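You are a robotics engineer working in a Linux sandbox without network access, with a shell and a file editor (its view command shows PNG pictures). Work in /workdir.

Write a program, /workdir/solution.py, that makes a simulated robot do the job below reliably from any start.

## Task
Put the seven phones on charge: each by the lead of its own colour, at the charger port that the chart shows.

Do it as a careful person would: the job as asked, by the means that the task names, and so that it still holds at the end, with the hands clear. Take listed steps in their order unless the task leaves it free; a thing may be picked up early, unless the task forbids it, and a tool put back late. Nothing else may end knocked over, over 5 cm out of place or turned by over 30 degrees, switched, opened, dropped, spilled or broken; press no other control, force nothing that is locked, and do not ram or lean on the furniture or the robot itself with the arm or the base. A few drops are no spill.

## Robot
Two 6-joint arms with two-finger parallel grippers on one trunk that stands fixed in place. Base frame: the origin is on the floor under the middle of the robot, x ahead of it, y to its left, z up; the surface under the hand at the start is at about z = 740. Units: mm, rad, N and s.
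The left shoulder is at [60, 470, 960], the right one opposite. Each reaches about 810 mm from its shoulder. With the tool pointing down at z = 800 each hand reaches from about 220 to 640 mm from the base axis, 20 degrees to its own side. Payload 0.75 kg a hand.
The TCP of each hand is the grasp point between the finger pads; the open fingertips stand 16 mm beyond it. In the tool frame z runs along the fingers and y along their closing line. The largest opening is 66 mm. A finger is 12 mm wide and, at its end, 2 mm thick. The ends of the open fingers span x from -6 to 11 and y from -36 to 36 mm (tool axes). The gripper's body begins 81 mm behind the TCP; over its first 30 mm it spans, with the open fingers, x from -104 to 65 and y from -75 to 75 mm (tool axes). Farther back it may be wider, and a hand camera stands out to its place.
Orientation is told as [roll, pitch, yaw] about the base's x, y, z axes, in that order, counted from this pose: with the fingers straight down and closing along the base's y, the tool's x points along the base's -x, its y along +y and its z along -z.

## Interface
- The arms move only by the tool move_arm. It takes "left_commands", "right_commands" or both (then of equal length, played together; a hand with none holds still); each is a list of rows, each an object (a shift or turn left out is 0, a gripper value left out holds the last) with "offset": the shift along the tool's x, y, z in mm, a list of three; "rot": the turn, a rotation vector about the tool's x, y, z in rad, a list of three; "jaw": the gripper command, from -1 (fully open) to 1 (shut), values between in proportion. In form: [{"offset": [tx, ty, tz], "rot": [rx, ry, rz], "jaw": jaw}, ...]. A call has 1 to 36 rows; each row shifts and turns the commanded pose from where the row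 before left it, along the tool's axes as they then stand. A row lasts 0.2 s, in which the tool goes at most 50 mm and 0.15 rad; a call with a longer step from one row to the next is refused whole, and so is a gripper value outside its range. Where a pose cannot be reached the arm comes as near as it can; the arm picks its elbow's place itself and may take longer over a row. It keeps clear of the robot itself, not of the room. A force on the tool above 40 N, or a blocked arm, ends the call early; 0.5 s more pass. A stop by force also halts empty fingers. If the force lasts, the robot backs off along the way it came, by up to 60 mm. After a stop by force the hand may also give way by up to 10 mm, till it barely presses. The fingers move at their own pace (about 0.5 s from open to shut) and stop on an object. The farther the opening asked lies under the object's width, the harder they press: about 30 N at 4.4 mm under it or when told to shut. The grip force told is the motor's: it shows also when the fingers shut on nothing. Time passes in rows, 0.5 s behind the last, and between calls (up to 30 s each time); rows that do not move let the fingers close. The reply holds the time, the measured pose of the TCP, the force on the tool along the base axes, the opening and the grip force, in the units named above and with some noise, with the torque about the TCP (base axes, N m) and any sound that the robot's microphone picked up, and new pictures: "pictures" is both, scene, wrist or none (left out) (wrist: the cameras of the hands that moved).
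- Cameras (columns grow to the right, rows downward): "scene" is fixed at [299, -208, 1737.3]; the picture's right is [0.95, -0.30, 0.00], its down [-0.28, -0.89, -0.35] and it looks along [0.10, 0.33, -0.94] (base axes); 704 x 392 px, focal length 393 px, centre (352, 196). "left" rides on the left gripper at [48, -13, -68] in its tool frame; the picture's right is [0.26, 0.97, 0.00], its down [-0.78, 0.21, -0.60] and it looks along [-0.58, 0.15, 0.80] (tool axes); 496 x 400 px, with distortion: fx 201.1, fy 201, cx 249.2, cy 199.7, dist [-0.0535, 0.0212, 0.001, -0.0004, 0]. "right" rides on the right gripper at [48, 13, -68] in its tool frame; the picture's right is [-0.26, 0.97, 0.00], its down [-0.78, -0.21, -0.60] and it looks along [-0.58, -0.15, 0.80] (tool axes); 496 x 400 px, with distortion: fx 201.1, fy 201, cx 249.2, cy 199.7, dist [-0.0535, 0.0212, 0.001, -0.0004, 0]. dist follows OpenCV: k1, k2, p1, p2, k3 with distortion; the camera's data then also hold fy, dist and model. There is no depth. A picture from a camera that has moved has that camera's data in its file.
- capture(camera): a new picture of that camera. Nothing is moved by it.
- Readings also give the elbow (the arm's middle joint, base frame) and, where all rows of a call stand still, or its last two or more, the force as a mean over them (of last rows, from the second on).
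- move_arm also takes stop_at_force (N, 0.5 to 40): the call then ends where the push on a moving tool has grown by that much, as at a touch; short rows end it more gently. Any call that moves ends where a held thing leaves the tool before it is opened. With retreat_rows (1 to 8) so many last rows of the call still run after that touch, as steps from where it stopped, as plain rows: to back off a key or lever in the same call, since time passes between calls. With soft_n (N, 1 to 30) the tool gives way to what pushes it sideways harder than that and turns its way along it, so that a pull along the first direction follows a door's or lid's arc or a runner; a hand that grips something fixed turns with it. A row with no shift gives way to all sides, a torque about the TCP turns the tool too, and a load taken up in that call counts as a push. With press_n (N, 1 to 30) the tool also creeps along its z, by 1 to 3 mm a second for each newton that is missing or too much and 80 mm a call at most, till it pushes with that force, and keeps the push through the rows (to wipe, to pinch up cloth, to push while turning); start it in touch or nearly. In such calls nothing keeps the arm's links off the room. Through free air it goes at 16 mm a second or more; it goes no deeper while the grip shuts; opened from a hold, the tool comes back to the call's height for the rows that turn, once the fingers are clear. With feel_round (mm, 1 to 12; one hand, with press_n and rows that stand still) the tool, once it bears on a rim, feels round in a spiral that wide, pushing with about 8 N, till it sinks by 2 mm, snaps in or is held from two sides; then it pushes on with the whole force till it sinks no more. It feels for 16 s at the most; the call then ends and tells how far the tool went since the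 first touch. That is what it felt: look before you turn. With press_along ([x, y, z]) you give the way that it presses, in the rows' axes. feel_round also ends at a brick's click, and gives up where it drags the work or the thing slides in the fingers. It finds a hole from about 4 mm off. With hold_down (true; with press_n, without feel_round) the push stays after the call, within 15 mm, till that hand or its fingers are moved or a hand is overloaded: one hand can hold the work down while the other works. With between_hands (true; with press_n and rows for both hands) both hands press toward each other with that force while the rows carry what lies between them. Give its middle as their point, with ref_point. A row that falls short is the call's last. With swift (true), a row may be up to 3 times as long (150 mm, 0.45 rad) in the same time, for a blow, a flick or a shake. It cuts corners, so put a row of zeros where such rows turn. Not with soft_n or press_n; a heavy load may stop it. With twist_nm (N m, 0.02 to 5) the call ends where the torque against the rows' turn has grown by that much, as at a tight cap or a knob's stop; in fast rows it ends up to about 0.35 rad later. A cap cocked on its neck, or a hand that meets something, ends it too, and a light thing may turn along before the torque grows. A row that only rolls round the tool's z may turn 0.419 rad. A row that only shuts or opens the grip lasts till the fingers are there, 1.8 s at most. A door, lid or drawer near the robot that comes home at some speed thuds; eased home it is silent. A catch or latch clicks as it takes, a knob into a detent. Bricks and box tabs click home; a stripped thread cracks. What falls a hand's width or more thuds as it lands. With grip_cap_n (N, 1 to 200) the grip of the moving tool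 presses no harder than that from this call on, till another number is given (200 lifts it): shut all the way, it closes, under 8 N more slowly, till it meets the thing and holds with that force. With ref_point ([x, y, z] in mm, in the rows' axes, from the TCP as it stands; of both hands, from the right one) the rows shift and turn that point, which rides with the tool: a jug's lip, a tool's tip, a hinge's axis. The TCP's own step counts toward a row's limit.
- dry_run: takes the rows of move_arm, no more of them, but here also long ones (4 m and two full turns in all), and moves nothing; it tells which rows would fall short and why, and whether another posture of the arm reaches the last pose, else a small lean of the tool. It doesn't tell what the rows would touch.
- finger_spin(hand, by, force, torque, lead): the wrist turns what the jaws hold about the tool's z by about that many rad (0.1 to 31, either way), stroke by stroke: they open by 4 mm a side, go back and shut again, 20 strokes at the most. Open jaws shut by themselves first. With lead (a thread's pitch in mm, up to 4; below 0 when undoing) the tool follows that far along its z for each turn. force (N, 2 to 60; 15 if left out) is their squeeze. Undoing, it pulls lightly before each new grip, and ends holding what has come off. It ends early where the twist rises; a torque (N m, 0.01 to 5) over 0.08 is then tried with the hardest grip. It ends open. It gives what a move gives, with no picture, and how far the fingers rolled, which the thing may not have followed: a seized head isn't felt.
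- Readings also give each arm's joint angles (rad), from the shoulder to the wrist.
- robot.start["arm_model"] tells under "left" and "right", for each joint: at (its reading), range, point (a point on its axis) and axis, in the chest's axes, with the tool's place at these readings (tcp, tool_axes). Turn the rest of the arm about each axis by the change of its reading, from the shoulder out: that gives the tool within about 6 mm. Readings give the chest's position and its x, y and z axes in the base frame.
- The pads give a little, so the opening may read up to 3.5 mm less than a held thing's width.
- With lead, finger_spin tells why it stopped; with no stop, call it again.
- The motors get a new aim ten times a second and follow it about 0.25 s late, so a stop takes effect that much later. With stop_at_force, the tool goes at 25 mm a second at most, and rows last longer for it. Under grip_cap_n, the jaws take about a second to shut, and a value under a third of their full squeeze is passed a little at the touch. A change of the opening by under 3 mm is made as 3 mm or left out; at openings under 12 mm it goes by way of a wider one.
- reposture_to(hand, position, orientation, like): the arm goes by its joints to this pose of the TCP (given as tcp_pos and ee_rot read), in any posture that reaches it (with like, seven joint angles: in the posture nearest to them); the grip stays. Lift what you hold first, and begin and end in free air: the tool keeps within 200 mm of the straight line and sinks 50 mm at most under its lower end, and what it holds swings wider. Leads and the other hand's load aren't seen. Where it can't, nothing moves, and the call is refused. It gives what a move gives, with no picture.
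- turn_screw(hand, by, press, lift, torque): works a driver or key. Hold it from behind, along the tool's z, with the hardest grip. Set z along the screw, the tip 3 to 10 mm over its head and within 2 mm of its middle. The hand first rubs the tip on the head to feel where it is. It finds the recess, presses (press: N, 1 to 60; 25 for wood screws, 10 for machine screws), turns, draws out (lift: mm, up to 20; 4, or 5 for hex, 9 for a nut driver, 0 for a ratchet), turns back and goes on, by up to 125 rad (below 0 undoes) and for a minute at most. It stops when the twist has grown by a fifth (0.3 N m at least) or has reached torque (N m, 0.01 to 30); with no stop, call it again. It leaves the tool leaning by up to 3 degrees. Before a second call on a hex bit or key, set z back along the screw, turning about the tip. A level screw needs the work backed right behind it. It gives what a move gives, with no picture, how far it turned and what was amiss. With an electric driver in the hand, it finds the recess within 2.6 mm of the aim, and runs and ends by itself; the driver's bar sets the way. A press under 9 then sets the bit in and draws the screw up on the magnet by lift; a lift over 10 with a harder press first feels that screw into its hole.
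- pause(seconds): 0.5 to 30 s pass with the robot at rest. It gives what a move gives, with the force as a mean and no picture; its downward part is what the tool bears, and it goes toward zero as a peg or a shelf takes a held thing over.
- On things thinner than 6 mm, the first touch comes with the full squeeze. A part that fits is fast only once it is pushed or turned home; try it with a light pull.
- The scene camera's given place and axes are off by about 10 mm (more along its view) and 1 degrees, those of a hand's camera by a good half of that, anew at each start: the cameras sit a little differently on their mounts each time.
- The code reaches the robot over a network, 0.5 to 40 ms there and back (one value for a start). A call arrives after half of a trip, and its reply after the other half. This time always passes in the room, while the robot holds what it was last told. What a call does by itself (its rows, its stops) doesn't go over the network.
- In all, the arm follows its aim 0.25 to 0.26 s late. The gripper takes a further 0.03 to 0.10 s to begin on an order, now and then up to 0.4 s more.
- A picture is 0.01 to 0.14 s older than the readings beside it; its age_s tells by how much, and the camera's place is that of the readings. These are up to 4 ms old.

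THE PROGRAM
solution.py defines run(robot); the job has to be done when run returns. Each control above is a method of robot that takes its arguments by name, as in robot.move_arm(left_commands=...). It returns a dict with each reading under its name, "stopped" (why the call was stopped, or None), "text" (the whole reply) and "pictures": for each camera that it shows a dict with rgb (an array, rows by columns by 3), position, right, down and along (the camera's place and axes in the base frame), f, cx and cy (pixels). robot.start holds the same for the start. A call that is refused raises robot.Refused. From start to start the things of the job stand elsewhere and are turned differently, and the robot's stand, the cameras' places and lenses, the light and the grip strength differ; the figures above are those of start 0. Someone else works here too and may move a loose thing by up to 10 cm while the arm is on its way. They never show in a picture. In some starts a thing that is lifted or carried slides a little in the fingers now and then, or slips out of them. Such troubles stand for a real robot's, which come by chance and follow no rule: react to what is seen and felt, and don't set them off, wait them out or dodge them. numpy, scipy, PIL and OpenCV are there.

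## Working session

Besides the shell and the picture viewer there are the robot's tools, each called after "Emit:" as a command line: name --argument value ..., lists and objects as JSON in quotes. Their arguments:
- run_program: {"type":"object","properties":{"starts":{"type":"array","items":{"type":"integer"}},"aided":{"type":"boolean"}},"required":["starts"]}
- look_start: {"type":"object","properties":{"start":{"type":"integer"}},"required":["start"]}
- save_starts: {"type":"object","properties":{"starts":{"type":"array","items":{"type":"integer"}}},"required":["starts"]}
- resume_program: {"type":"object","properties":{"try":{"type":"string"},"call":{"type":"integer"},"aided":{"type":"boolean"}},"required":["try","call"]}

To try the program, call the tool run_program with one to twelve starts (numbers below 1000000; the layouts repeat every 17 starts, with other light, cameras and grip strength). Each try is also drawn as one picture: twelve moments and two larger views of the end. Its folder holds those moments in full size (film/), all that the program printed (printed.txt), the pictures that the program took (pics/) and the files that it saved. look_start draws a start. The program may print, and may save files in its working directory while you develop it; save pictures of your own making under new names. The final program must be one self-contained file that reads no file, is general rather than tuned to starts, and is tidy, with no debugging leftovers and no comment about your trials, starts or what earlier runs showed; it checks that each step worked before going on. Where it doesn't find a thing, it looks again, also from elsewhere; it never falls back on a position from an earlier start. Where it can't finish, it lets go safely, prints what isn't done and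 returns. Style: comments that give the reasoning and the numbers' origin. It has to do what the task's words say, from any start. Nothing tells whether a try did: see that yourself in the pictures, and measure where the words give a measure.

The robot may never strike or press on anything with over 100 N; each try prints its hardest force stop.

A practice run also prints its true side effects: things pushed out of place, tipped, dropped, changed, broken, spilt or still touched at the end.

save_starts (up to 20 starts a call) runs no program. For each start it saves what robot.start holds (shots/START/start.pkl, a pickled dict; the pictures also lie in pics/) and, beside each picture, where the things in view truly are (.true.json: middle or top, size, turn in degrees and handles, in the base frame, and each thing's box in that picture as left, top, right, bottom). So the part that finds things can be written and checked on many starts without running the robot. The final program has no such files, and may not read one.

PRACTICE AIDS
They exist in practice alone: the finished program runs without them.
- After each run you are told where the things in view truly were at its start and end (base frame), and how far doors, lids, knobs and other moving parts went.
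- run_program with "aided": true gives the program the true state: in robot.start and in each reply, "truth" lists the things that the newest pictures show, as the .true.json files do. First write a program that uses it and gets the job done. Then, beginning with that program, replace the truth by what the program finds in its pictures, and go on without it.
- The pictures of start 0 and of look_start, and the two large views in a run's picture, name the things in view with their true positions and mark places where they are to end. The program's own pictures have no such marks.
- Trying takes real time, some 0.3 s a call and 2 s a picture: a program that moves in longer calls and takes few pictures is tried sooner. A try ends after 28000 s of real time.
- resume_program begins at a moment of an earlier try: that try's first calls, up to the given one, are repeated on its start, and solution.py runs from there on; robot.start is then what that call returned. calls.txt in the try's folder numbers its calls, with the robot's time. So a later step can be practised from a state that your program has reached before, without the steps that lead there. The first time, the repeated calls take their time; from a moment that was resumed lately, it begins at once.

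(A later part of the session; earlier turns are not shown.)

View /workdir/v/a.png

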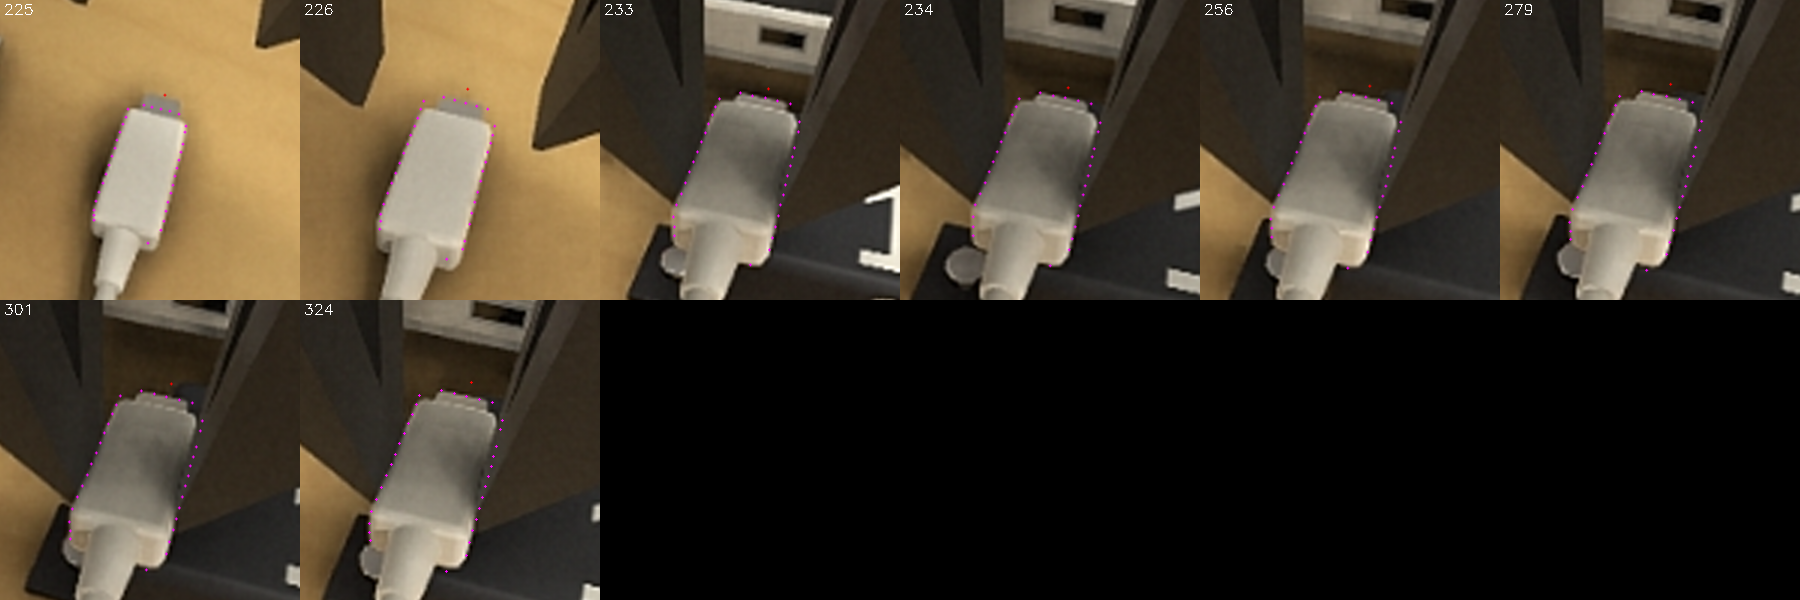

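```bash
cd /workdir; ls; wc -l src/*; cat dev/mk.sh dev/final.sh; cat src/a_geom.py src/b_station.py
```

```text
dev
old
pics
runs
shots
solution.py
src
start0
v
  208 src/a_geom.py
  165 src/b_station.py
   52 src/c_hand.py
  180 src/c_plugs.py
   49 src/c_tags.py
  264 src/d_arm.py
  178 src/e_hold.py
  426 src/f_job.py
   22 src/g_run.py
 1544 total
#!/bin/bash
# dev build: dev/mk.sh 'RESUME="..."' 'OVERVIEW=True'
cd /workdir; cat src/[a-y]_*.py dev/devbase.py > solution.py; for l in "$@"; do echo "$l" >> solution.py; done; python -c "import ast;ast.parse(open('solution.py').read())"
#!/bin/bash
cd /workdir; cat src/[a-y]_*.py | grep -v '#dev$' | sed 's/#final //' > solution.py; python -c "import ast;ast.parse(open('solution.py').read())"
from collections import Counter, namedtuple
from itertools import combinations, permutations

import cv2
import numpy as np
from scipy.spatial.transform import Rotation

X, Y, Z = np.eye(3)
DEG = np.pi / 180


# ---------------------------------------------------------------- geometry

def turn(vector):
    return Rotation.from_rotvec(vector).as_matrix()


def turn_vector(matrix):
    return Rotation.from_matrix(matrix).as_rotvec()


def unit(v):
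    return v / np.maximum(np.linalg.norm(v, axis=-1, keepdims=True), 1e-9)


class Pose:
    """A frame in its parent: calling it maps points, @ chains frames."""

    def __init__(self, R=np.eye(3), p=(0, 0, 0)):
        self.R, self.p = np.array(R, float), np.array(p, float)

    def __matmul__(self, other):
        return Pose(self.R @ other.R, self(other.p))

    def __call__(self, points):
        return np.asarray(points, float) @ self.R.T + self.p

    def inv(self):
        return Pose(self.R.T, -self.R.T @ self.p)

    def moved(self, step):
        """Shifted by step[:3] and turned in place by step[3:], in the parent's axes."""
        return Pose(turn(step[3:6]) @ self.R, self.p + step[:3])

    def shifted(self, shift):
        return Pose(self.R, self.p + shift)

    def minus(self, other):
        return np.r_[self.p - other.p, turn_vector(self.R @ other.R.T)]

    @property
    def heading(self):
        """Where the frame's y axis says that it faces, as an angle from the parent's x."""
        return np.arctan2(-self.R[0, 1], self.R[1, 1])


def slopes(function, size):
    """Jacobian of function(step) at step = 0."""
    zero = function(np.zeros(size))
    return np.stack([(function(1e-5 * e) - zero) / 1e-5 for e in np.eye(size)], -1)


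def spread(*sigmas):
    """Information matrix of independent errors with these standard deviations."""
    return np.diag(1 / np.hstack(sigmas) ** 2.0)


# ---------------------------------------------------------------- pictures

class Picture:
    def __init__(self, data):
        self.rgb = data["rgb"].astype(np.float32)
        # The strongest channel tells any colour from black, whatever its hue.
        self.value = self.rgb.max(2)
        self.focal = np.array([data["f"], data.get("fy", data["f"])])
        self.centre = np.array([data["cx"], data["cy"]])
        self.dist = np.array(data.get("dist", np.zeros(5)), float)
        axes = np.array([data["right"], data["down"], data["along"]], float).T
        self.told = Pose(Rotation.from_matrix(axes).as_matrix(), data["position"])
        self.likeness = {}

    def pixels(self, points):
        """Camera-frame points to pixels; what is behind or far aside lands outside."""
        xy = np.clip(points[..., :2] / np.maximum(points[..., 2:], 1.0), -2.2, 2.2)
        x, y = xy[..., 0], xy[..., 1]
        k1, k2, p1, p2, k3 = self.dist
        r2 = x * x + y * y
        radial = 1 + r2 * (k1 + r2 * (k2 + r2 * k3))
        bent = np.stack([x * radial + 2 * p1 * x * y + p2 * (r2 + 2 * x * x),
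                         y * radial + p1 * (r2 + 2 * y * y) + 2 * p2 * x * y], -1)
        return np.where((points[..., 2:] > 1.0) & (r2[..., None] < 4), bent * self.focal + self.centre, -1e3)

    def cover(self, solids):
        """Mask of the pixels that these convex solids (camera-frame corners) cover."""
        mask = np.zeros(self.value.shape, np.uint8)
        for corners in solids:
            hull = cv2.convexHull((corners[:, :2] / np.maximum(corners[:, 2:], 1)).astype(np.float32))[:, 0]
            rim = np.concatenate([np.linspace(a, b, 12) for a, b in zip(hull, np.roll(hull, -1, 0))])
            rim /= np.maximum(1, np.linalg.norm(rim, axis=1, keepdims=True) / 1.9)
            uv = self.pixels(10 * np.c_[rim, np.ones(len(rim))])
            cv2.fillPoly(mask, [np.round(8 * uv).astype(np.int32)], 1, shift=3)
        return mask

    def inside(self, uv, margin=3):
        return ((uv > margin) & (uv < np.array(self.value.shape[::-1]) - 1 - margin)).all(-1)


def sample(image, uv, border=cv2.BORDER_REPLICATE):
    """The image at any array of pixel places."""
    flat = uv.reshape(-1, 2)
    grid = np.resize(flat, (len(flat) // 1024 + 1, 1024, 2)).astype(np.float32)
    values = cv2.remap(image, grid, None, cv2.INTER_LINEAR, borderMode=border)
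    return values.reshape((-1,) + image.shape[2:])[:len(flat)].reshape(uv.shape[:-1] + image.shape[2:])


def find_edges(image, uv, normal, reach):
    """Nearest strong edge along each normal: its offset (px) and contrast.

    In a grey image only a rise counts; in a colour image any change does.
    """
    steps = np.arange(-reach - 1.5, reach + 1.6, 0.5)
    line = uv[:, None] + steps[:, None] * normal[:, None]
    across = (normal[:, ::-1] * [1, -1])[:, None]
    profile = sum(sample(image, line + s * across) for s in (-1, 0, 1)) / 3
    rise = profile[:, 4:] + profile[:, 3:-1] - profile[:, 1:-3] - profile[:, :-4]
    if image.ndim == 3:
        rise = np.linalg.norm(rise, axis=2)
    at = steps[2:-2]
    peak = (rise[:, 1:-1] >= rise[:, :-2]) & (rise[:, 1:-1] > rise[:, 2:])
    best = np.argmax(peak * rise[:, 1:-1] / (1 + (at[1:-1] / reach) ** 2), 1) + 1
    n = np.arange(len(uv))
    a, b, c = rise[n, best - 1], rise[n, best], rise[n, best + 1]
    offset = at[best] + 0.25 * (a - c) / np.minimum(a - 2 * b + c, -1e-6)
    found = peak[n, best - 1] & (b > 0)
    return np.where(found, offset, 0), np.where(found, b / 2, 0)


class Edges:
    """Points on a thing's edges, each with the edge's direction and its brighter side."""

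    def __init__(self):
        self.rows = np.zeros((0, 14))

    def line(self, a, b, bright, count, face=(0, 0, 0), room=50.0, tag=0):
        """face: the surface's normal; room: mm to the next edge, which blurs into this one."""
        a, b = np.array(a, float), np.array(b, float)
        rows = [np.r_[a + (b - a) * t, unit(b - a), unit(np.array(bright, float)), face, room, tag]
                for t in (np.arange(count) + 0.5) / count]
        self.rows = np.vstack([self.rows, rows])

    @property
    def points(self):
        return self.rows[:, :3]

    @property
    def tags(self):
        return self.rows[:, 13]

    def project(self, picture, camera):
        """Pixels, normals toward the bright side, and which edges face the camera large enough."""
        view = camera.inv()
        uv = picture.pixels(view(self.points))
        along = unit(picture.pixels(view(self.points + 0.1 * self.rows[:, 3:6])) - uv)
        normal = along[:, ::-1] * [1, -1]
        scale = 10 * ((picture.pixels(view(self.points + 0.1 * self.rows[:, 6:9])) - uv) * normal).sum(1)
        face = self.rows[:, 9:12]
        facing = ((unit(camera.p - self.points) * face).sum(1) > 0.2) | ~face.any(1)
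        shown = picture.inside(uv) & facing & (abs(scale) * self.rows[:, 12] > 2)
        return uv, normal * np.sign(scale)[:, None], shown


# information: what the pictures say of the pose; seated: tags of the edges that sit right;
# share: their part of all edges that should show.
Fit = namedtuple("Fit", "pose information seated share")


def fit_edges(views, guess, prior, reaches, start=None, eye=lambda pose: pose, faint=4.0, bloom=0.2):
    """Finds the pose that puts a thing's edges onto those in the pictures.

    views: (picture, image, edges, usable); usable(camera, edges, uv) says what is not hidden.
    eye(pose) is the camera in the thing's frame; prior is the information in the guess.
    """
    pose = start or guess
    for reach in reaches:
        information, pull, seated, count = np.zeros((6, 6)), np.zeros(6), [], 0
        for picture, image, edges, usable in views:
            uv, normal, shown = edges.project(picture, eye(pose))
            if usable:
                shown &= usable(eye(pose), edges, uv)
            if shown.sum() < 3:
                continue
            points, normal = edges.points[shown], normal[shown]
            offset, contrast = find_edges(image, uv[shown], normal, reach)
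            J = slopes(lambda step: (picture.pixels(eye(pose.moved(step)).inv()(points)) * normal).sum(1), 6)
            # Neighbouring points share their errors, so each counts as good to half a pixel only.
            weight = (contrast > faint) * np.minimum(1, contrast / (4 * faint)) / (1 + (offset / (0.3 * reach)) ** 2)
            weight /= max(0.5, 0.25 * reach) ** 2
            # Blur makes bright parts look fatter: each kind of edge may be off as a whole.
            kinds = edges.tags[shown][:, None] == np.unique(edges.tags)
            A = np.c_[J, offset, kinds]
            N = A.T @ (A * weight[:, None])
            N = N[:7, :7] - N[:7, 7:] @ np.linalg.solve(N[7:, 7:] + spread([bloom] * kinds.shape[1]), N[7:, :7])
            information += N[:6, :6]
            pull += N[:6, 6]
            count += shown.sum()
            seated += list(edges.tags[shown][(contrast > 2 * faint) & (abs(offset) < 0.6)])
        pose = pose.moved(np.linalg.solve(information + prior, pull - prior @ pose.minus(guess)))
    return Fit(pose, information, np.array(seated), len(seated) / max(count, 1))


# ---------------------------------------------------------------- the charging station
# Its frame is the program's world: the origin is on the table under the middle port, x runs
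# into the ports and y along them to the left. The sizes (mm) are the station's own, measured
# by triangulation from hand-camera pictures; where it stands is found anew each time.

TABLE_Z = 740.0  # in the base frame, as the robot's description gives it
PORT_PITCH, PORT_Z = 46.0, 20.16
CHARGER_TOP, CHARGER_DEPTH, CHARGER_HALF = 42.2, 42.0, 168.0
PHONE_PITCH, PHONE_X, SOCKET_Z, PHONE_TOP = 84.0, 49.6, 55.83, 61.3
RACK_X, RACK_HALF = 48.0, 305.0

# Outlines of the numerals on the charger's top (mm to the right, mm behind its face).
# The chart is set in the same type.
DIGITS = {
    1: "-1.5,26.1 -7.2,22.3 -6.9,19.1 -1.9,22 -1.6,7.4 -7,7.3 -6.8,4.1 7.4,4.1 7.3,7.2 2.8,7.3 2.3,8.3 "
       "2.5,25.8",
    2: "-3.8,25.7 -6.7,23.3 -7.8,19.8 -3.8,19.5 -2.2,22.1 0,22.5 2.2,21.3 2.1,18.2 -7.2,9.2 -8.1,4.4 6.8,4.3 "
       "6.8,7.8 -3.6,7.9 5.6,15.8 6.9,20 5.7,24 1.6,26.2",
    3: "-1.3,26.4 -5.9,24.5 -8.1,20.3 -4.1,19.8 -1.6,22.6 2,21.9 2.2,17.9 -2.7,16.7 -2.6,13.9 2.7,12.8 "
       "2.7,8.3 -1.6,7.3 -4.3,10.5 -8.1,10.2 -7.2,7.1 -4.5,4.8 0.5,4 5.4,5.5 7.3,9.6 6.4,13.3 3.5,15.4 "
       "6.6,18.4 6.5,22.6 3.9,25.4",
    4: "0.6,26.1 -8.5,11.9 -8.4,8.7 1.2,8.6 1.3,4.2 5.2,4.2 5.4,8.4 8.1,8.7 8.1,11.6 5.3,12 5.5,26 / "
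       "1.2,21.3 1.3,11.8 -5.2,11.7",
    5: "-6.6,26.1 -7.3,13.8 -3.7,13.7 -1.3,15.2 1.2,15.1 3.1,13.2 3.1,9.8 1.2,7.6 -2.2,7.7 -4.2,10.1 "
       "-8.1,9.7 -6.4,6.1 -2.3,4.1 3.6,4.7 7.2,8.6 7.1,15 3.2,18.8 -3,18.2 -2.8,22 -2,22.6 6.1,22.7 6.3,25.5 "
       "5.3,26.1",
    6: "1.1,26.3 -3,25.5 -5.8,23.1 -7.5,19.1 -7.7,12.1 -5.9,7 -2.5,4.4 2.1,4.3 5.8,6.5 7.2,10.5 6.6,15 "
       "4,17.7 0.3,18.3 -3.6,16.6 -3,20.2 -1.3,22.4 1.1,22.4 3.2,20.5 6.7,21.2 4.9,24.8 / -0.8,14.9 1.9,14.3 "
       "3,11.8 2.5,8.6 0.2,7.3 -2.1,8 -3.3,10.3 -3.1,13.5",
    7: "7,26.2 -6.5,26.3 -7.8,25.5 -7.7,22.4 2.7,22.3 -3.1,12.1 -4.7,4.3 -0.4,4.3 1.3,12.5 7.2,22.9",
}
DIGITS = {n: [np.array([p.split(",") for p in loop.split()], float) for loop in text.split("/")]
          for n, text in DIGITS.items()}
DIGIT_MIDDLE = 15.2


def port_place(number):
    return np.array([0, PORT_PITCH * (4 - number), PORT_Z])


def socket_place(slot):
    """Socket of the phone in this slot of the rack, counted from 0 at the left."""
    return np.array([PHONE_X, PHONE_PITCH * (3 - slot), SOCKET_Z])


def station_edges():
    edges = Edges()

    def frame(middle, width, height, inward, corner, counts, room, tag):
        for s in (1, -1):
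            w, h = (width / 2 - corner) * Y, (height / 2 - corner) * Z
            top, side = middle + s * height / 2 * Z, middle + s * width / 2 * Y
            edges.line(top - w, top + w, -inward * s * Z, counts[0], -X, room, tag)
            edges.line(side - h, side + h, -inward * s * Y, counts[1], -X, room, tag + 0.5)

    for number, loops in DIGITS.items():
        port = port_place(number)
        foot = port[1] * Y
        frame(port, 28.22, 16.32, 1, 2.0, (8, 5), 5.7, 0)  # light bezel
        frame(port, 13.34, 5.73, -1, 1.0, (4, 2), 3.3, 1)  # dark mouth
        edges.line(foot - 23 * Y, foot + 23 * Y, -Z, 4, -X, 7, 2)
        for loop in loops:
            top = foot + np.c_[loop[:, 1], -loop[:, 0], np.full(len(loop), CHARGER_TOP)]
            # The face repeats the numeral at 0.45 of that size.
            face = foot + np.c_[0 * loop[:, 0], -0.446 * loop[:, 0], 28.66 + 0.446 * loop[:, 1]]
            for outline, normal, room, tag in ((top, Z, 4.0, 3), (face, -X, 2.0, 4)):
                for a, b in zip(outline, np.roll(outline, -1, 0)):
                    length = np.linalg.norm(b - a)
                    if length > 1.5:
                        edges.line(a, b, np.cross(normal, b - a), max(1, int(length / 3)), normal, room,
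                                   tag + 0.5 * (abs(b - a)[1] < 0.7 * length))
        socket = socket_place(number - 1)
        frame(socket, 9.12, 3.1, -1, 0.8, (4, 2), 2.2, 5)
        top = np.array([0, socket[1], PHONE_TOP])
        edges.line(top + [52.95, -22, 0], top + [52.95, 22, 0], -X, 10, Z, 4, 6)  # screen in its case
        for s, x in ((1, 74.37), (-1, 104.15)):  # white label on the screen
            edges.line(top + [62, 31.75 * s, 0], top + [125, 31.75 * s, 0], s * Y, 8, Z, 4, 7)
            edges.line(top + [76, 21.39 * s, 0], top + [102, 21.39 * s, 0], -s * Y, 6, Z, 4, 8)
            edges.line(top + [x, -19, 0], top + [x, 19, 0], s * X, 8, Z, 4, 9)
    return edges


STATION = station_edges()


def behind_charger(eye, points):
    """Which points the charger hides from the eye."""
    x, z = points[:, 0], points[:, 2]
    over = [z + (eye[2] - z) * (x - rim) / np.maximum(x - eye[0], 1) for rim in (2, CHARGER_DEPTH - 2)]
    return (x > CHARGER_DEPTH + 3) & (np.minimum(*over) < CHARGER_TOP) & (abs(points[:, 1]) < CHARGER_HALF)


def on_station(eye, points):
    """Which points lie under or, from the eye, behind the charger or the rack."""
    covered, height = False, points[..., 2:]
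    for front, half, top in ((0, CHARGER_HALF, CHARGER_TOP), (RACK_X, RACK_HALF, PHONE_TOP)):
        for z in (height, (height + top) / 2, top):
            at = points + (eye - points) * (z - height) / (eye[2] - height)
            covered = covered | ((at[..., 0] > front) & (abs(at[..., 1]) < half) & (height[..., 0] < top))
    return covered


def numeral_scores(flat, squeezes, rows, columns):
    """How well each numeral matches at each place of a flattened view, within so many pixels round it.

    Each squeeze is a matrix that takes the outline's millimetres to pixels.
    """
    padded = cv2.copyMakeBorder(flat, rows, rows, columns, columns, cv2.BORDER_REPLICATE)
    scores = {}
    for number, loops in DIGITS.items():
        maps = []
        for squeeze in squeezes:
            outline = [(loop - [0, DIGIT_MIDDLE]) @ squeeze * [1, -1] + [columns, rows] for loop in loops]
            stamp = np.zeros((8 * rows + 4, 8 * columns + 4), np.float32)
            cv2.fillPoly(stamp, [np.round(4 * loop + 1.5).astype(np.int32) for loop in outline], 1)
            stamp = cv2.resize(stamp, None, fx=0.25, fy=0.25, interpolation=cv2.INTER_AREA)
            maps.append(cv2.matchTemplate(padded, cv2.GaussianBlur(stamp, (0, 0), 0.8), cv2.TM_CCOEFF_NORMED))
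        scores[number] = np.max(maps, 0)
    return scores


def search_station(picture, camera, hidden):
    """Possible poses of the camera in the station's frame, given its rough pose in the base's.

    Ports and phones repeat, so only the numerals tell which part of the station is in view.
    They are sought in a top view, which the arm's error of some degrees stretches and shears.
    """
    x, y = np.meshgrid(np.arange(700, 320, -1.0), np.arange(450, -300, -1.0), indexing="ij")
    uv = picture.pixels(camera.inv()(np.stack([x, y, np.full_like(x, TABLE_Z + CHARGER_TOP)], -1)))
    top = sample(picture.value, uv)
    clear = picture.inside(uv) & (sample(hidden, uv) == 0) & (cv2.blur(top ** 2, (15, 15)) - cv2.blur(top, (15, 15)) ** 2 > 100)
    squeezes = [np.array([[1, 0], [shear, tall]]) * size
                for size in (0.88, 1, 1.14) for tall in (0.88, 1.14) for shear in (-0.15, 0.15)]
    pixels, scores = [], []
    for score in numeral_scores(top, squeezes, 15, 15).values():
        best = np.unravel_index(np.argmax(score * clear), score.shape)
        pixels.append(uv[best])
        scores.append(score[best])
    pixels = np.array(pixels)
    middles = np.array([[DIGIT_MIDDLE, port_place(n)[1], CHARGER_TOP] for n in DIGITS])
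    prior = spread([300] * 3, [4 * DEG] * 3)

    def through(chosen, guess):
        pose = guess
        for _ in range(8):
            def misses(step):
                return (picture.pixels(pose.moved(step).inv()(middles[chosen])) - pixels[chosen]).ravel()
            J = slopes(misses, 6)
            pose = pose.moved(-np.linalg.solve(J.T @ J + prior, J.T @ misses(np.zeros(6)) + prior @ pose.minus(guess)))
        return pose

    groups = {}
    for pair in combinations(np.argsort(scores)[-5:], 2):
        ray = camera.R @ np.r_[(pixels[pair[0]] - picture.centre) / picture.focal, 1]
        guess = Pose(camera.R, middles[pair[0]] + ray * (camera.p[2] - TABLE_Z - CHARGER_TOP) / min(ray[2], -0.1))
        pose = through(list(pair), guess)
        if np.linalg.norm(pose.minus(guess)[3:]) < 15 * DEG:
            agree = np.linalg.norm(picture.pixels(pose.inv()(middles)) - pixels, axis=1) < 6
            groups[tuple(np.flatnonzero(agree))] = guess
    poses = [through(list(group), groups[group]) for group in sorted(groups, key=len)[-2:] if len(group) > 1]
    # A row of points leaves the turn about that row open.
    return [Pose(turn(pitch * Y), middles[3]) @ pose.shifted(-middles[3])
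            for pose in poses for pitch in np.arange(-6, 7, 3) * DEG]
```

```bash
cd /workdir; cat src/f_job.py
```

```text
# ---------------------------------------------------------------- the job

# With more lean than 40 degrees the hand's camera would come within 15 mm of the table.
LEANS = np.arange(-10, 41, 5) * DEG
ON_BODY, ON_CORD = (15, 12, 18, 21), (32, 42, 55, 70)  # where to grip, in mm behind the shoulder
# Seen from 230 mm above, these spots cover all the table in front of the station.
SURVEY = [np.array([x, y, 0.0]) for x, y in ((-50, 330), (-180, 330), (-180, 110), (-50, 110),
                                             (-50, -110), (-180, -110), (-180, -330), (-50, -330))]
TABLE = np.moveaxis(np.mgrid[-300:80:2, -500:500:2, 3:4][..., 0], 0, -1).astype(float)  # cells of the map


def cells(points):
    return (points[..., 1::-1] - TABLE[0, 0, 1::-1]) / 2


class Job:
    def __init__(self, robot):
        self.arms = [Arm(robot, "left"), Arm(robot, "right")]
        self.parked = set()
        self.hold = None
        self.chart, self.phones = [], []  # votes
        self.mouths = {}  # end: the mouth that it belongs in
        self.seen = {}  # end: its pose when it was last seen
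        self.doubted = []  # (end, place) where a closer look did not bear a sighting out
        self.offered, self.seated = set(), set()  # ends left in their mouths; ends seen to be home
        self.leeway = {}  # end: how far out it may seem to stand
        self.clutter = np.full(TABLE.shape[:2], 0.3, np.float32)  # 1 where a lead lies, 0 on bare wood
        self.chance = np.random.default_rng(0)

    # ---- taking turns

    def park(self, arm):
        if arm not in self.parked:
            arm.swing(arm.chain.posture(aim([300, 450 * arm.sign, 1000], 0)))
            self.parked.add(arm)

    def use(self, arm):
        """Both hands work over the same strip of table, so the idle one waits beside its shoulder."""
        self.park(self.arms[arm.side == "left"])
        self.parked.discard(arm)
        return arm

    # ---- getting to know the hands and the station

    def find_mount(self, arm):
        """The black fingers show best against bare table, wide open and half shut."""
        x, y = (400, 400) if arm.side == "left" else (370, -150)
        for dx, dy, dz in ((0, 0, 0), (-30, -60, 20), (0, 50, 40), (-50, 0, 60)):
            arm.swing(arm.chain.posture(aim([x + dx, y + dy, 850 + dz], -20 * DEG)), opening=66, look=True)
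            shots = [(arm.picture(), arm.opening)]
            arm.grip(34, look=True)
            mount = fit_mount(arm.side, shots + [(arm.picture(), arm.opening)])
            note('mount', arm.side, mount and mount.minus(nominal_mount(arm.side)) * SC)  #dev
            if mount:
                arm.mount = mount
                return
        raise Trouble(f"the {arm.side} camera does not make out its fingers")

    def find_station(self, arm):
        y = 150 if arm.side == "left" else 0
        for x, dy, z, lean in ((420, 0, 910, 42), (400, 50, 890, 35), (400, -30, 930, 30), (370, 90, 900, 42)):
            arm.swing(arm.chain.posture(aim([x, y + dy * arm.sign, z], lean * DEG)), opening=66, look=True)
            picture = arm.picture()
            if arm.locate(picture, afresh=True):
                return self.read_labels(arm, picture)
            note('NO LOCK', arm.side)  #dev
        raise Trouble(f"the {arm.side} camera does not find the charger")

    def read_labels(self, arm, picture):
        self.chart += chart_votes(picture, arm.camera)
        self.phones += phone_votes(picture, arm.camera)

    def look_at_station(self, arm, hand):
        if arm.ease(hand) > 0:
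            self.use(arm).travel(hand, opening=66, look=True)
            picture = arm.picture()
            c = arm.hand  #dev
            if fit := arm.locate(picture):
                self.read_labels(arm, picture)
            note('  cal', fit and (fit.share, len(fit.seated), arm.hand.minus(c) * SC))  #dev

    def calibrate(self, arm):
        """The joints read degrees wrong; views of the station from several postures tell by how much."""
        self.find_mount(self.use(arm))
        self.find_station(arm)
        y = 75 if arm.side == "left" else -130
        for x, dy, z, lean, heading in ((-60, 0, 140, 35, 0), (-30, 50, 115, 20, 0), (-80, 80, 100, 15, -20),
                                        (-80, -40, 90, 35, 15), (-70, 0, 70, 35, 0)):
            self.look_at_station(arm, aim([x, y + dy * arm.sign, z], lean * DEG, heading * arm.sign * DEG))
        arm.rise()
        note(arm.state * np.r_[1, 1, 1, [57.3] * 7, SC, SC])  #dev

    def read_chart(self):
        """Gives each plug its mouth, looking again from further places while anything is in doubt."""
        for y in (0, 120, -120, 220, -220, 60, -60, 170, -170):
            ports, slots = settle(self.chart), settle(self.phones)
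            note('chart', ports, slots, len(self.chart), len(self.phones))  #dev
            if ports and slots:
                for colour in COLOURS:
                    self.mouths[End(colour, WIDE)] = port_place(ports[colour])
                    self.mouths[End(colour, NARROW)] = socket_place(slots[colour])
                return
            self.look_at_station(self.arms[y < -50], aim([-50, y, 140], 25 * DEG))
        raise Trouble("the chart or the phones' colours cannot be read")

    # ---- finding plugs

    def overlook(self, spot, height):
        """A picture from above this spot, by the hand that gets there with least ado."""
        def view(arm, slant):
            # With the fingers 8 degrees back from the line of sight, they hide nothing near the spot.
            hand = aim([0, 0, 0], (slant - 8) * DEG)
            hand = hand.shifted(spot + height * (turn(-slant * DEG * Y) @ Z) - hand(arm.mount.p))
            return min(arm.ease(hand), 8) - 3 * (arm in self.parked) - slant / 8, arm, hand

        _, arm, hand = max((view(arm, slant) for arm in self.arms for slant in (0, 10, 20, 30, 40)), key=lambda v: v[0])
        self.use(arm).travel(hand, opening=66, look=True)
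        picture = arm.picture()
        arm.locate(picture)
        uv, shown = table_view(picture, arm.camera, TABLE, steep=0.6)
        leads = np.max([likeness(picture, colour) for colour in COLOURS], 0)
        self.clutter[shown] = sample(leads, uv[shown]) > 0
        return arm, picture

    def sightings(self, arm, picture, colour, around, level=0.0):
        """Loose plugs of this colour."""
        plugged = [arm.camera.inv()(body_corners(end.plug, 3.0) + self.mouths[end])
                   for end in self.seated if end.colour == colour]
        kinds = [plug for plug in (WIDE, NARROW) if End(colour, plug) not in self.seated]
        return spot_plugs(picture, arm.camera, colour, kinds, around, level, picture.cover(plugged))

    def survey(self):
        best = {}
        for spot in SURVEY:
            arm, picture = self.overlook(spot, 230)
            for colour in COLOURS:
                for one in self.sightings(arm, picture, colour, spot):
                    end = End(colour, one.plug)
                    if one.score > best.get(end, 0):
                        best[end], self.seen[end] = one.score, one.pose
        for end in best: note('  seen', end.colour, end.plug.name, best[end], self.seen[end].p, self.seen[end].heading / DEG)  #dev

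    def sitting(self, end):
        """The plug's pose if it sticks in its mouth, however deep; else None."""
        mouth, prior = self.mouths[end], spread(4, 1, 0.7, 2 * DEG, 3 * DEG, 4 * DEG)
        for aside in (0, 35, -35):
            arm, picture = self.overlook((mouth - 20 * X + aside * Y) * [1, 1, 0], mouth[2] + 120)
            fit = max((fit_plug(picture, arm.camera, *end, Pose(p=mouth - out * X), prior) for out in (0.5, 5)),
                      key=lambda f: f.share)
            snap(picture, arm.camera, end.plug, fit.pose)  #dev
            note('  sitting', end.colour, end.plug.name, fit.share, fit.pose.minus(Pose(p=mouth)) * SC, tru(arm.reply, f'{end.plug.name} {end.colour} plug'))  #dev
            if fit.share > 0.6 and shows(picture, arm.camera, *end, fit.pose):
                return fit.pose
        return None

    def inspect(self, end, firm=False):
        """Home, the body stands 0.6 mm off the face; before its last jump, 4 mm."""
        pose = self.sitting(end)
        out = self.mouths[end][0] - pose.p[0] if pose else np.inf
        # A slanting view may add up to 2 mm; a plug just felt to go home shows how much.
        if firm and out < 3:
            self.leeway[end] = max(1.8, out + 0.9)
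        if out < self.leeway.get(end, 1.8):
            self.seated.add(end)
        else:
            self.seated.discard(end)
        if not pose:
            self.offered.discard(end)
        return pose

    def find(self, end):
        """Looks where the plug last was, then before its lead's port, then all over the table."""
        port = self.mouths[End(end.colour, WIDE)]
        last = self.seen.get(end, Pose(p=port - 70 * X))(-end.plug.length / 2 * X) * [1, 1, 0]
        spots = [(last, 170), ((port - 70 * X) * [1, 1, 0], 200)]
        spots += [(spot, 230) for spot in sorted(SURVEY, key=lambda spot: np.linalg.norm(spot - last))]
        best, found = -np.inf, None
        for spot, height in spots:
            # No two looks are quite alike, so that one unlucky sheen or overlap does not come back.
            arm, picture = self.overlook(spot + np.r_[self.chance.uniform(-15, 15, 2), 0], height)
            sightings = self.sightings(arm, picture, end.colour, spot)
            for one in sightings or self.sightings(arm, picture, end.colour, spot, CHARGER_TOP):
                doubts = sum(who == end and np.linalg.norm(place - one.middle) < 15 for who, place in self.doubted)
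                score = one.score - 0.15 * doubts - 0.3 * (one.plug is not end.plug)
                note('  find', spot, one.plug.name, one.score, score, one.pose.p, one.pose.heading / DEG)  #dev
                snap(picture, arm.camera, one.plug, one.pose)  #dev
                if score > best:
                    best, found = score, one.pose
            if best > 0.72:
                break
        if found is None:
            raise Trouble("the plug is not to be seen")
        self.seen[end] = found
        return found

    # ---- choosing how to take them

    @property
    def columns(self):
        """What stands firm: charger, rack, and the seated plugs with their sleeves."""
        columns = [(0, CHARGER_DEPTH, -CHARGER_HALF, CHARGER_HALF, CHARGER_TOP),
                   (RACK_X, 220, -RACK_HALF, RACK_HALF, PHONE_TOP)]
        for end in self.seated:
            (x, y, z), plug = self.mouths[end], end.plug
            columns.append((x - plug.length - SLEEVE, x, y - plug.width / 2, y + plug.width / 2, z + plug.height / 2))
        return columns

    def grips(self, end, pose, backs):
        """(ease, drawback, grip) for each way to take the plug without striking anything firm."""
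        plug, columns = end.plug, self.columns
        points = hand_points(plug.width + 2 * GAP)
        for back in backs:
            # A cord in the strips where the fingers come down would be pinched with the plug.
            strip = np.mgrid[-7:8, 2.5:GAP + 5, 0:1].reshape(3, -1).T + [-back, plug.width / 2, 0]
            crowded = sample(self.clutter, cells(pose(np.r_[strip, strip * [1, -1, 1]]))).mean()
            for arm in self.arms:
                for lean in LEANS:
                    grip = Grip(arm, lean, back)
                    hand = hand_at(plug, pose, grip)
                    if clearance(hand(points) + 3 * Z, columns) > 2 and (ease := arm.ease(hand)) > 0:
                        drawback = 40 * crowded + abs(back - 15) / 4 + abs(lean / DEG - 30) / 10
                        yield ease, drawback + self.chance.uniform(0, 0.3), grip

    def ease_at_mouth(self, end, grip):
        """Under 15 degrees of lean the fingers' front edges would meet the charger before the plug is home."""
        mouth = Pose(p=self.mouths[end])
        return grip.arm.ease(hand_at(end.plug, mouth, grip)) if grip.lean > 14 * DEG else -np.inf

    def direct_grip(self, end, pose):
        """The best grip that takes the plug all the way into its mouth, or None."""
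        options = [(min(ease, self.ease_at_mouth(end, grip), 14), drawback, grip)
                   for ease, drawback, grip in self.grips(end, pose, ON_BODY)]
        best = max((option for option in options if option[0] > 0), key=lambda o: o[0] - o[1], default=None)
        note('  grip', best and (best[0], best[1], best[2].arm.side, best[2].lean / DEG, best[2].back))  #dev
        return best and best[2]

    def free_place(self, end, grip, near):
        """A bare place, not far off, where this grip can lay the plug and one grip can take it home."""
        onward = [other for other in (Grip(arm, lean, 15) for arm in self.arms for lean in LEANS)
                  if self.ease_at_mouth(end, other) > 0]
        # Near enough to the table's edge for room, yet not so near that the cord's loop hangs over it.
        places = np.mgrid[-160:-59:10, -280:281:10, 0:1].reshape(3, -1).T + end.plug.height / 2 * Z
        crowded = sample(cv2.blur(self.clutter, (23, 25)), cells(places - end.plug.length / 2 * X))
        way = np.linalg.norm((places - near)[:, :2], axis=1)
        for k in np.argsort(crowded + way / 1500 + (way < 30)):
            place = Pose(p=places[k])
            if (grip.arm.ease(hand_at(end.plug, place, grip)) > 2
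                    and any(other.arm.ease(hand_at(end.plug, place, other)) > 5 for other in onward)):
                note('  place', place.p, crowded[k], way[k])  #dev
                return place
        return None

    # ---- handling them

    def pick(self, end, pose, grip):
        plug, arm = end.plug, self.use(grip.arm)
        hand = hand_at(plug, pose, grip)
        arm.travel(hand.shifted(75 * Z), opening=plug.width + 2 * GAP)
        for height, reach in ((50, 10), (16, 5)):
            arm.go(hand.shifted(height * Z), look=True)
            picture = arm.picture()
            arm.locate(picture)
            fit = fit_plug(picture, arm.camera, *end, pose, spread(4, 4, 2, 5 * DEG, 5 * DEG, 6 * DEG), reach)
            note('  aim', fit.share, len(fit.seated), fit.pose.minus(pose) * SC, fit.pose.p)  #dev
            snap(picture, arm.camera, plug, fit.pose)  #dev
            if not shows(picture, arm.camera, *end, fit.pose) or np.linalg.norm(fit.pose.p - pose.p) > 15:
                self.doubted.append((end, pose(-plug.length / 2 * X)))
                raise Trouble("the plug is not where it was seen")
            if fit.share > 0.45:
                self.seen[end] = pose = fit.pose
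                hand = hand_at(plug, pose, grip)
        for height, gain in ((8, 0.9), (4, 0.6), (0.7, 0.4)):
            arm.nudge((hand.p + height * Z - arm.hand.p) * [gain, gain, 1])
            note('  down', height, arm.hand.minus(hand) * SC, arm.force)  #dev
        arm.grip(0)
        note('  shut', arm.opening, arm.reply[arm.side + '_grasp_force'], arm.hand.minus(hand) * SC)  #dev
        # The fingers centre and square the plug, and leave the rest of its pose as it was.
        square = hand.inv() @ Pose(turn(pose.heading * Z), pose.p)
        self.hold = Hold(end, grip, square.moved((arm.hand.inv() @ pose).minus(square) * [1, 0, 1, 0, 1, 0]))
        if arm.opening < 1:
            raise Trouble("the fingers shut on nothing")
        if plug is WIDE and abs(arm.opening + 0.6 - NARROW.width) < 1 and grip.back in ON_BODY:
            self.doubted += 2 * [(end, pose(-plug.length / 2 * X))]
            self.let_go()
            raise Trouble("that was the lead's other plug")

    def let_go(self):
        if self.hold.lodged:
            self.offered.add(self.hold.end)
        arm, plug, self.hold = self.hold.arm, self.hold.plug, None
        arm.grip(plug.width + 2 * GAP)
        arm.nudge(-45 * arm.hand.R[:, 2], pace=15)
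        arm.rise()

    def put_down(self, place):
        # A plug that stands on its side tips over when it is let go leaning by more than 30 degrees.
        on_side = self.hold.grip.back in ON_BODY and abs(self.hold.arm.opening + 1.1 - self.hold.plug.height) < 1
        note('  lay', on_side)  #dev
        self.hold.lay_down(place, self.chance.choice([-42, 42]) * DEG * on_side)
        self.seen[self.hold.end] = place
        self.let_go()

    def shift(self, end, pose):
        """Lays a plug that is hemmed in, turned away or on the other hand's side where it can be taken."""
        options = sorted(self.grips(end, pose, ON_BODY + ON_CORD), key=lambda o: o[1] - min(o[0], 14))
        for _, _, grip in options[:12]:
            if place := self.free_place(end, grip, pose.p):
                # Cords may have moved since that part of the table was last seen.
                self.overlook(place.p * [1, 1, 0], 200)
                place = self.free_place(end, grip, pose.p) or place
                note('  shift', grip.arm.side, grip.lean / DEG, grip.back)  #dev
                self.pick(end, pose, grip)
                self.hold.lift(self.columns)
                return self.put_down(place)
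        raise Trouble("the plug lies where no hand can take it")

    def detour(self, end):
        """A phone's cord hangs across the port below it and curves toward its own; go round the other side."""
        for colour, plug in self.seated:
            phone, port = (self.mouths[End(colour, kind)][1] for kind in (NARROW, WIDE))
            if plug is NARROW and end.plug is WIDE and abs(phone - self.mouths[end][1]) < 20:
                # Half a plug, a finger and half a cord make 12 mm; as much again is to spare.
                return phone + np.copysign(24, phone - port) - self.mouths[end][1]
        return 0.0

    def connect(self, end):
        """One go at getting the plug home, or at least to a better place."""
        sitting = self.inspect(end) if end in self.offered else None
        if end in self.seated:
            return
        pose = sitting or self.find(end)
        grip = self.direct_grip(end, pose)
        if grip is None:
            return self.shift(end, pose)
        self.pick(end, pose, grip)
        hold, mouth = self.hold, self.mouths[end]
        if not (sitting and hold.press(mouth)):
            hold.lift(self.columns)
            hold.check()
            self.seen[end] = Pose(p=mouth - 40 * X)
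            hold.insert(mouth, self.detour(end))
        self.let_go()
        self.inspect(end, hold.firm)

    def recover(self):
        """Lays down what is held, rather than dropping it, and takes the hand out of the way."""
        try:
            if self.hold and not self.hold.lodged and self.hold.arm.opening > 1:
                self.hold.lift(self.columns)
                if place := self.free_place(self.hold.end, self.hold.grip, self.hold.tip):
                    self.put_down(place)
        except Trouble as trouble:
            print(f"While laying the plug down, {trouble}.")
        try:
            if self.hold:
                self.let_go()
            for arm in set(self.arms) - self.parked:
                arm.rise()
        except Trouble as trouble:
            print(f"While drawing back, {trouble}.")

    def course(self, colour):
        """Along the station: where this lead's wide and narrow plug lie (NaN if unseen), and where they go."""
        ends = End(colour, WIDE), End(colour, NARROW)
        return ([self.seen[end].p[1] if end in self.seen else np.nan for end in ends]
                + [self.mouths[end][1] for end in ends])

    def hindrance(self, first, later):
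        """How much trouble one lead, once plugged in, makes for another that still lies on the table."""
        wide, narrow, port, phone = self.course(first)
        low, high = sorted((port, phone))
        # A wide span leaves little slack, and less when the ends swap sides and twist the loop.
        taut = 1 + (high - low) / 50 * (2 if (wide - narrow) * (port - phone) < 0 else 1)
        cost = 0.5 * (abs(phone - self.course(later)[2]) < 20)  # its cord would hang over the other's port
        for end, pose in self.seen.items():
            if end.colour == later:
                # A plug inside the loop, which reaches some 140 mm out, drags it along when lifted.
                (x, y, _), goal = pose(-end.plug.length / 2 * X), self.mouths[end][1]
                inside = np.clip(1 - max(low - y, y - high, -140 - x) / 50, 0, 1)
                cost += inside * taut * (1 + max(low - goal, goal - high, 0) / 80)
        return cost

    def order(self):
        """The order of plugs in which finished leads get least in the way of the rest."""
        cost = {pair: self.hindrance(*pair) for pair in permutations(COLOURS, 2)}
        ends = []
        # A lead's two ends go in one after the other, before other leads can bury the second.
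        for colour in min(permutations(COLOURS), key=lambda o: sum(cost[pair] for pair in combinations(o, 2))):
            wide, narrow, port, phone = self.course(colour)
            # A plug that is carried across its own lead twists it; the other may get by without.
            swap = (wide - narrow) * (port - narrow) < 0 < (wide - narrow) * (wide - phone)
            ends += [End(colour, plug) for plug in ((NARROW, WIDE) if swap else (WIDE, NARROW))]
        note('order', [e.colour + ' ' + e.plug.name[0] for e in ends[::2]], sum(cost[a.colour, b.colour] for a, b in combinations(ends[::2], 2)))  #dev
        return ends

    def prepare(self):
        for arm in self.arms[::-1]:
            self.calibrate(arm)
        self.read_chart()
        self.survey()
        self.ends = self.order()

    def work(self):
        for _ in range(3):
            for end in self.ends:
                for _ in range(6):
                    if end in self.seated:
                        break
                    if CALL[0] > CAP: break  #dev
                    save_job(self); note('=====', end.colour, end.plug.name, time.process_time())  #dev
                    try:
                        self.connect(end)
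                    except Trouble as trouble:
                        note('TROUBLE', trouble)  #dev
                        print(f"The {end.plug.name} {end.colour} plug: {trouble}.")
                        self.recover()
                    overview(self, self.mouths[end][1] * .5, end.colour + ' ' + end.plug.name)  #dev
            save_job(self); note('===== final', time.process_time())  #dev
            # Later leads may have tugged at earlier ones.
            for end in sorted(self.offered, key=lambda end: self.mouths[end][1]):
                self.inspect(end)
            if len(self.seated) == len(self.ends):
                return
            if CALL[0] > CAP: return  #dev
```

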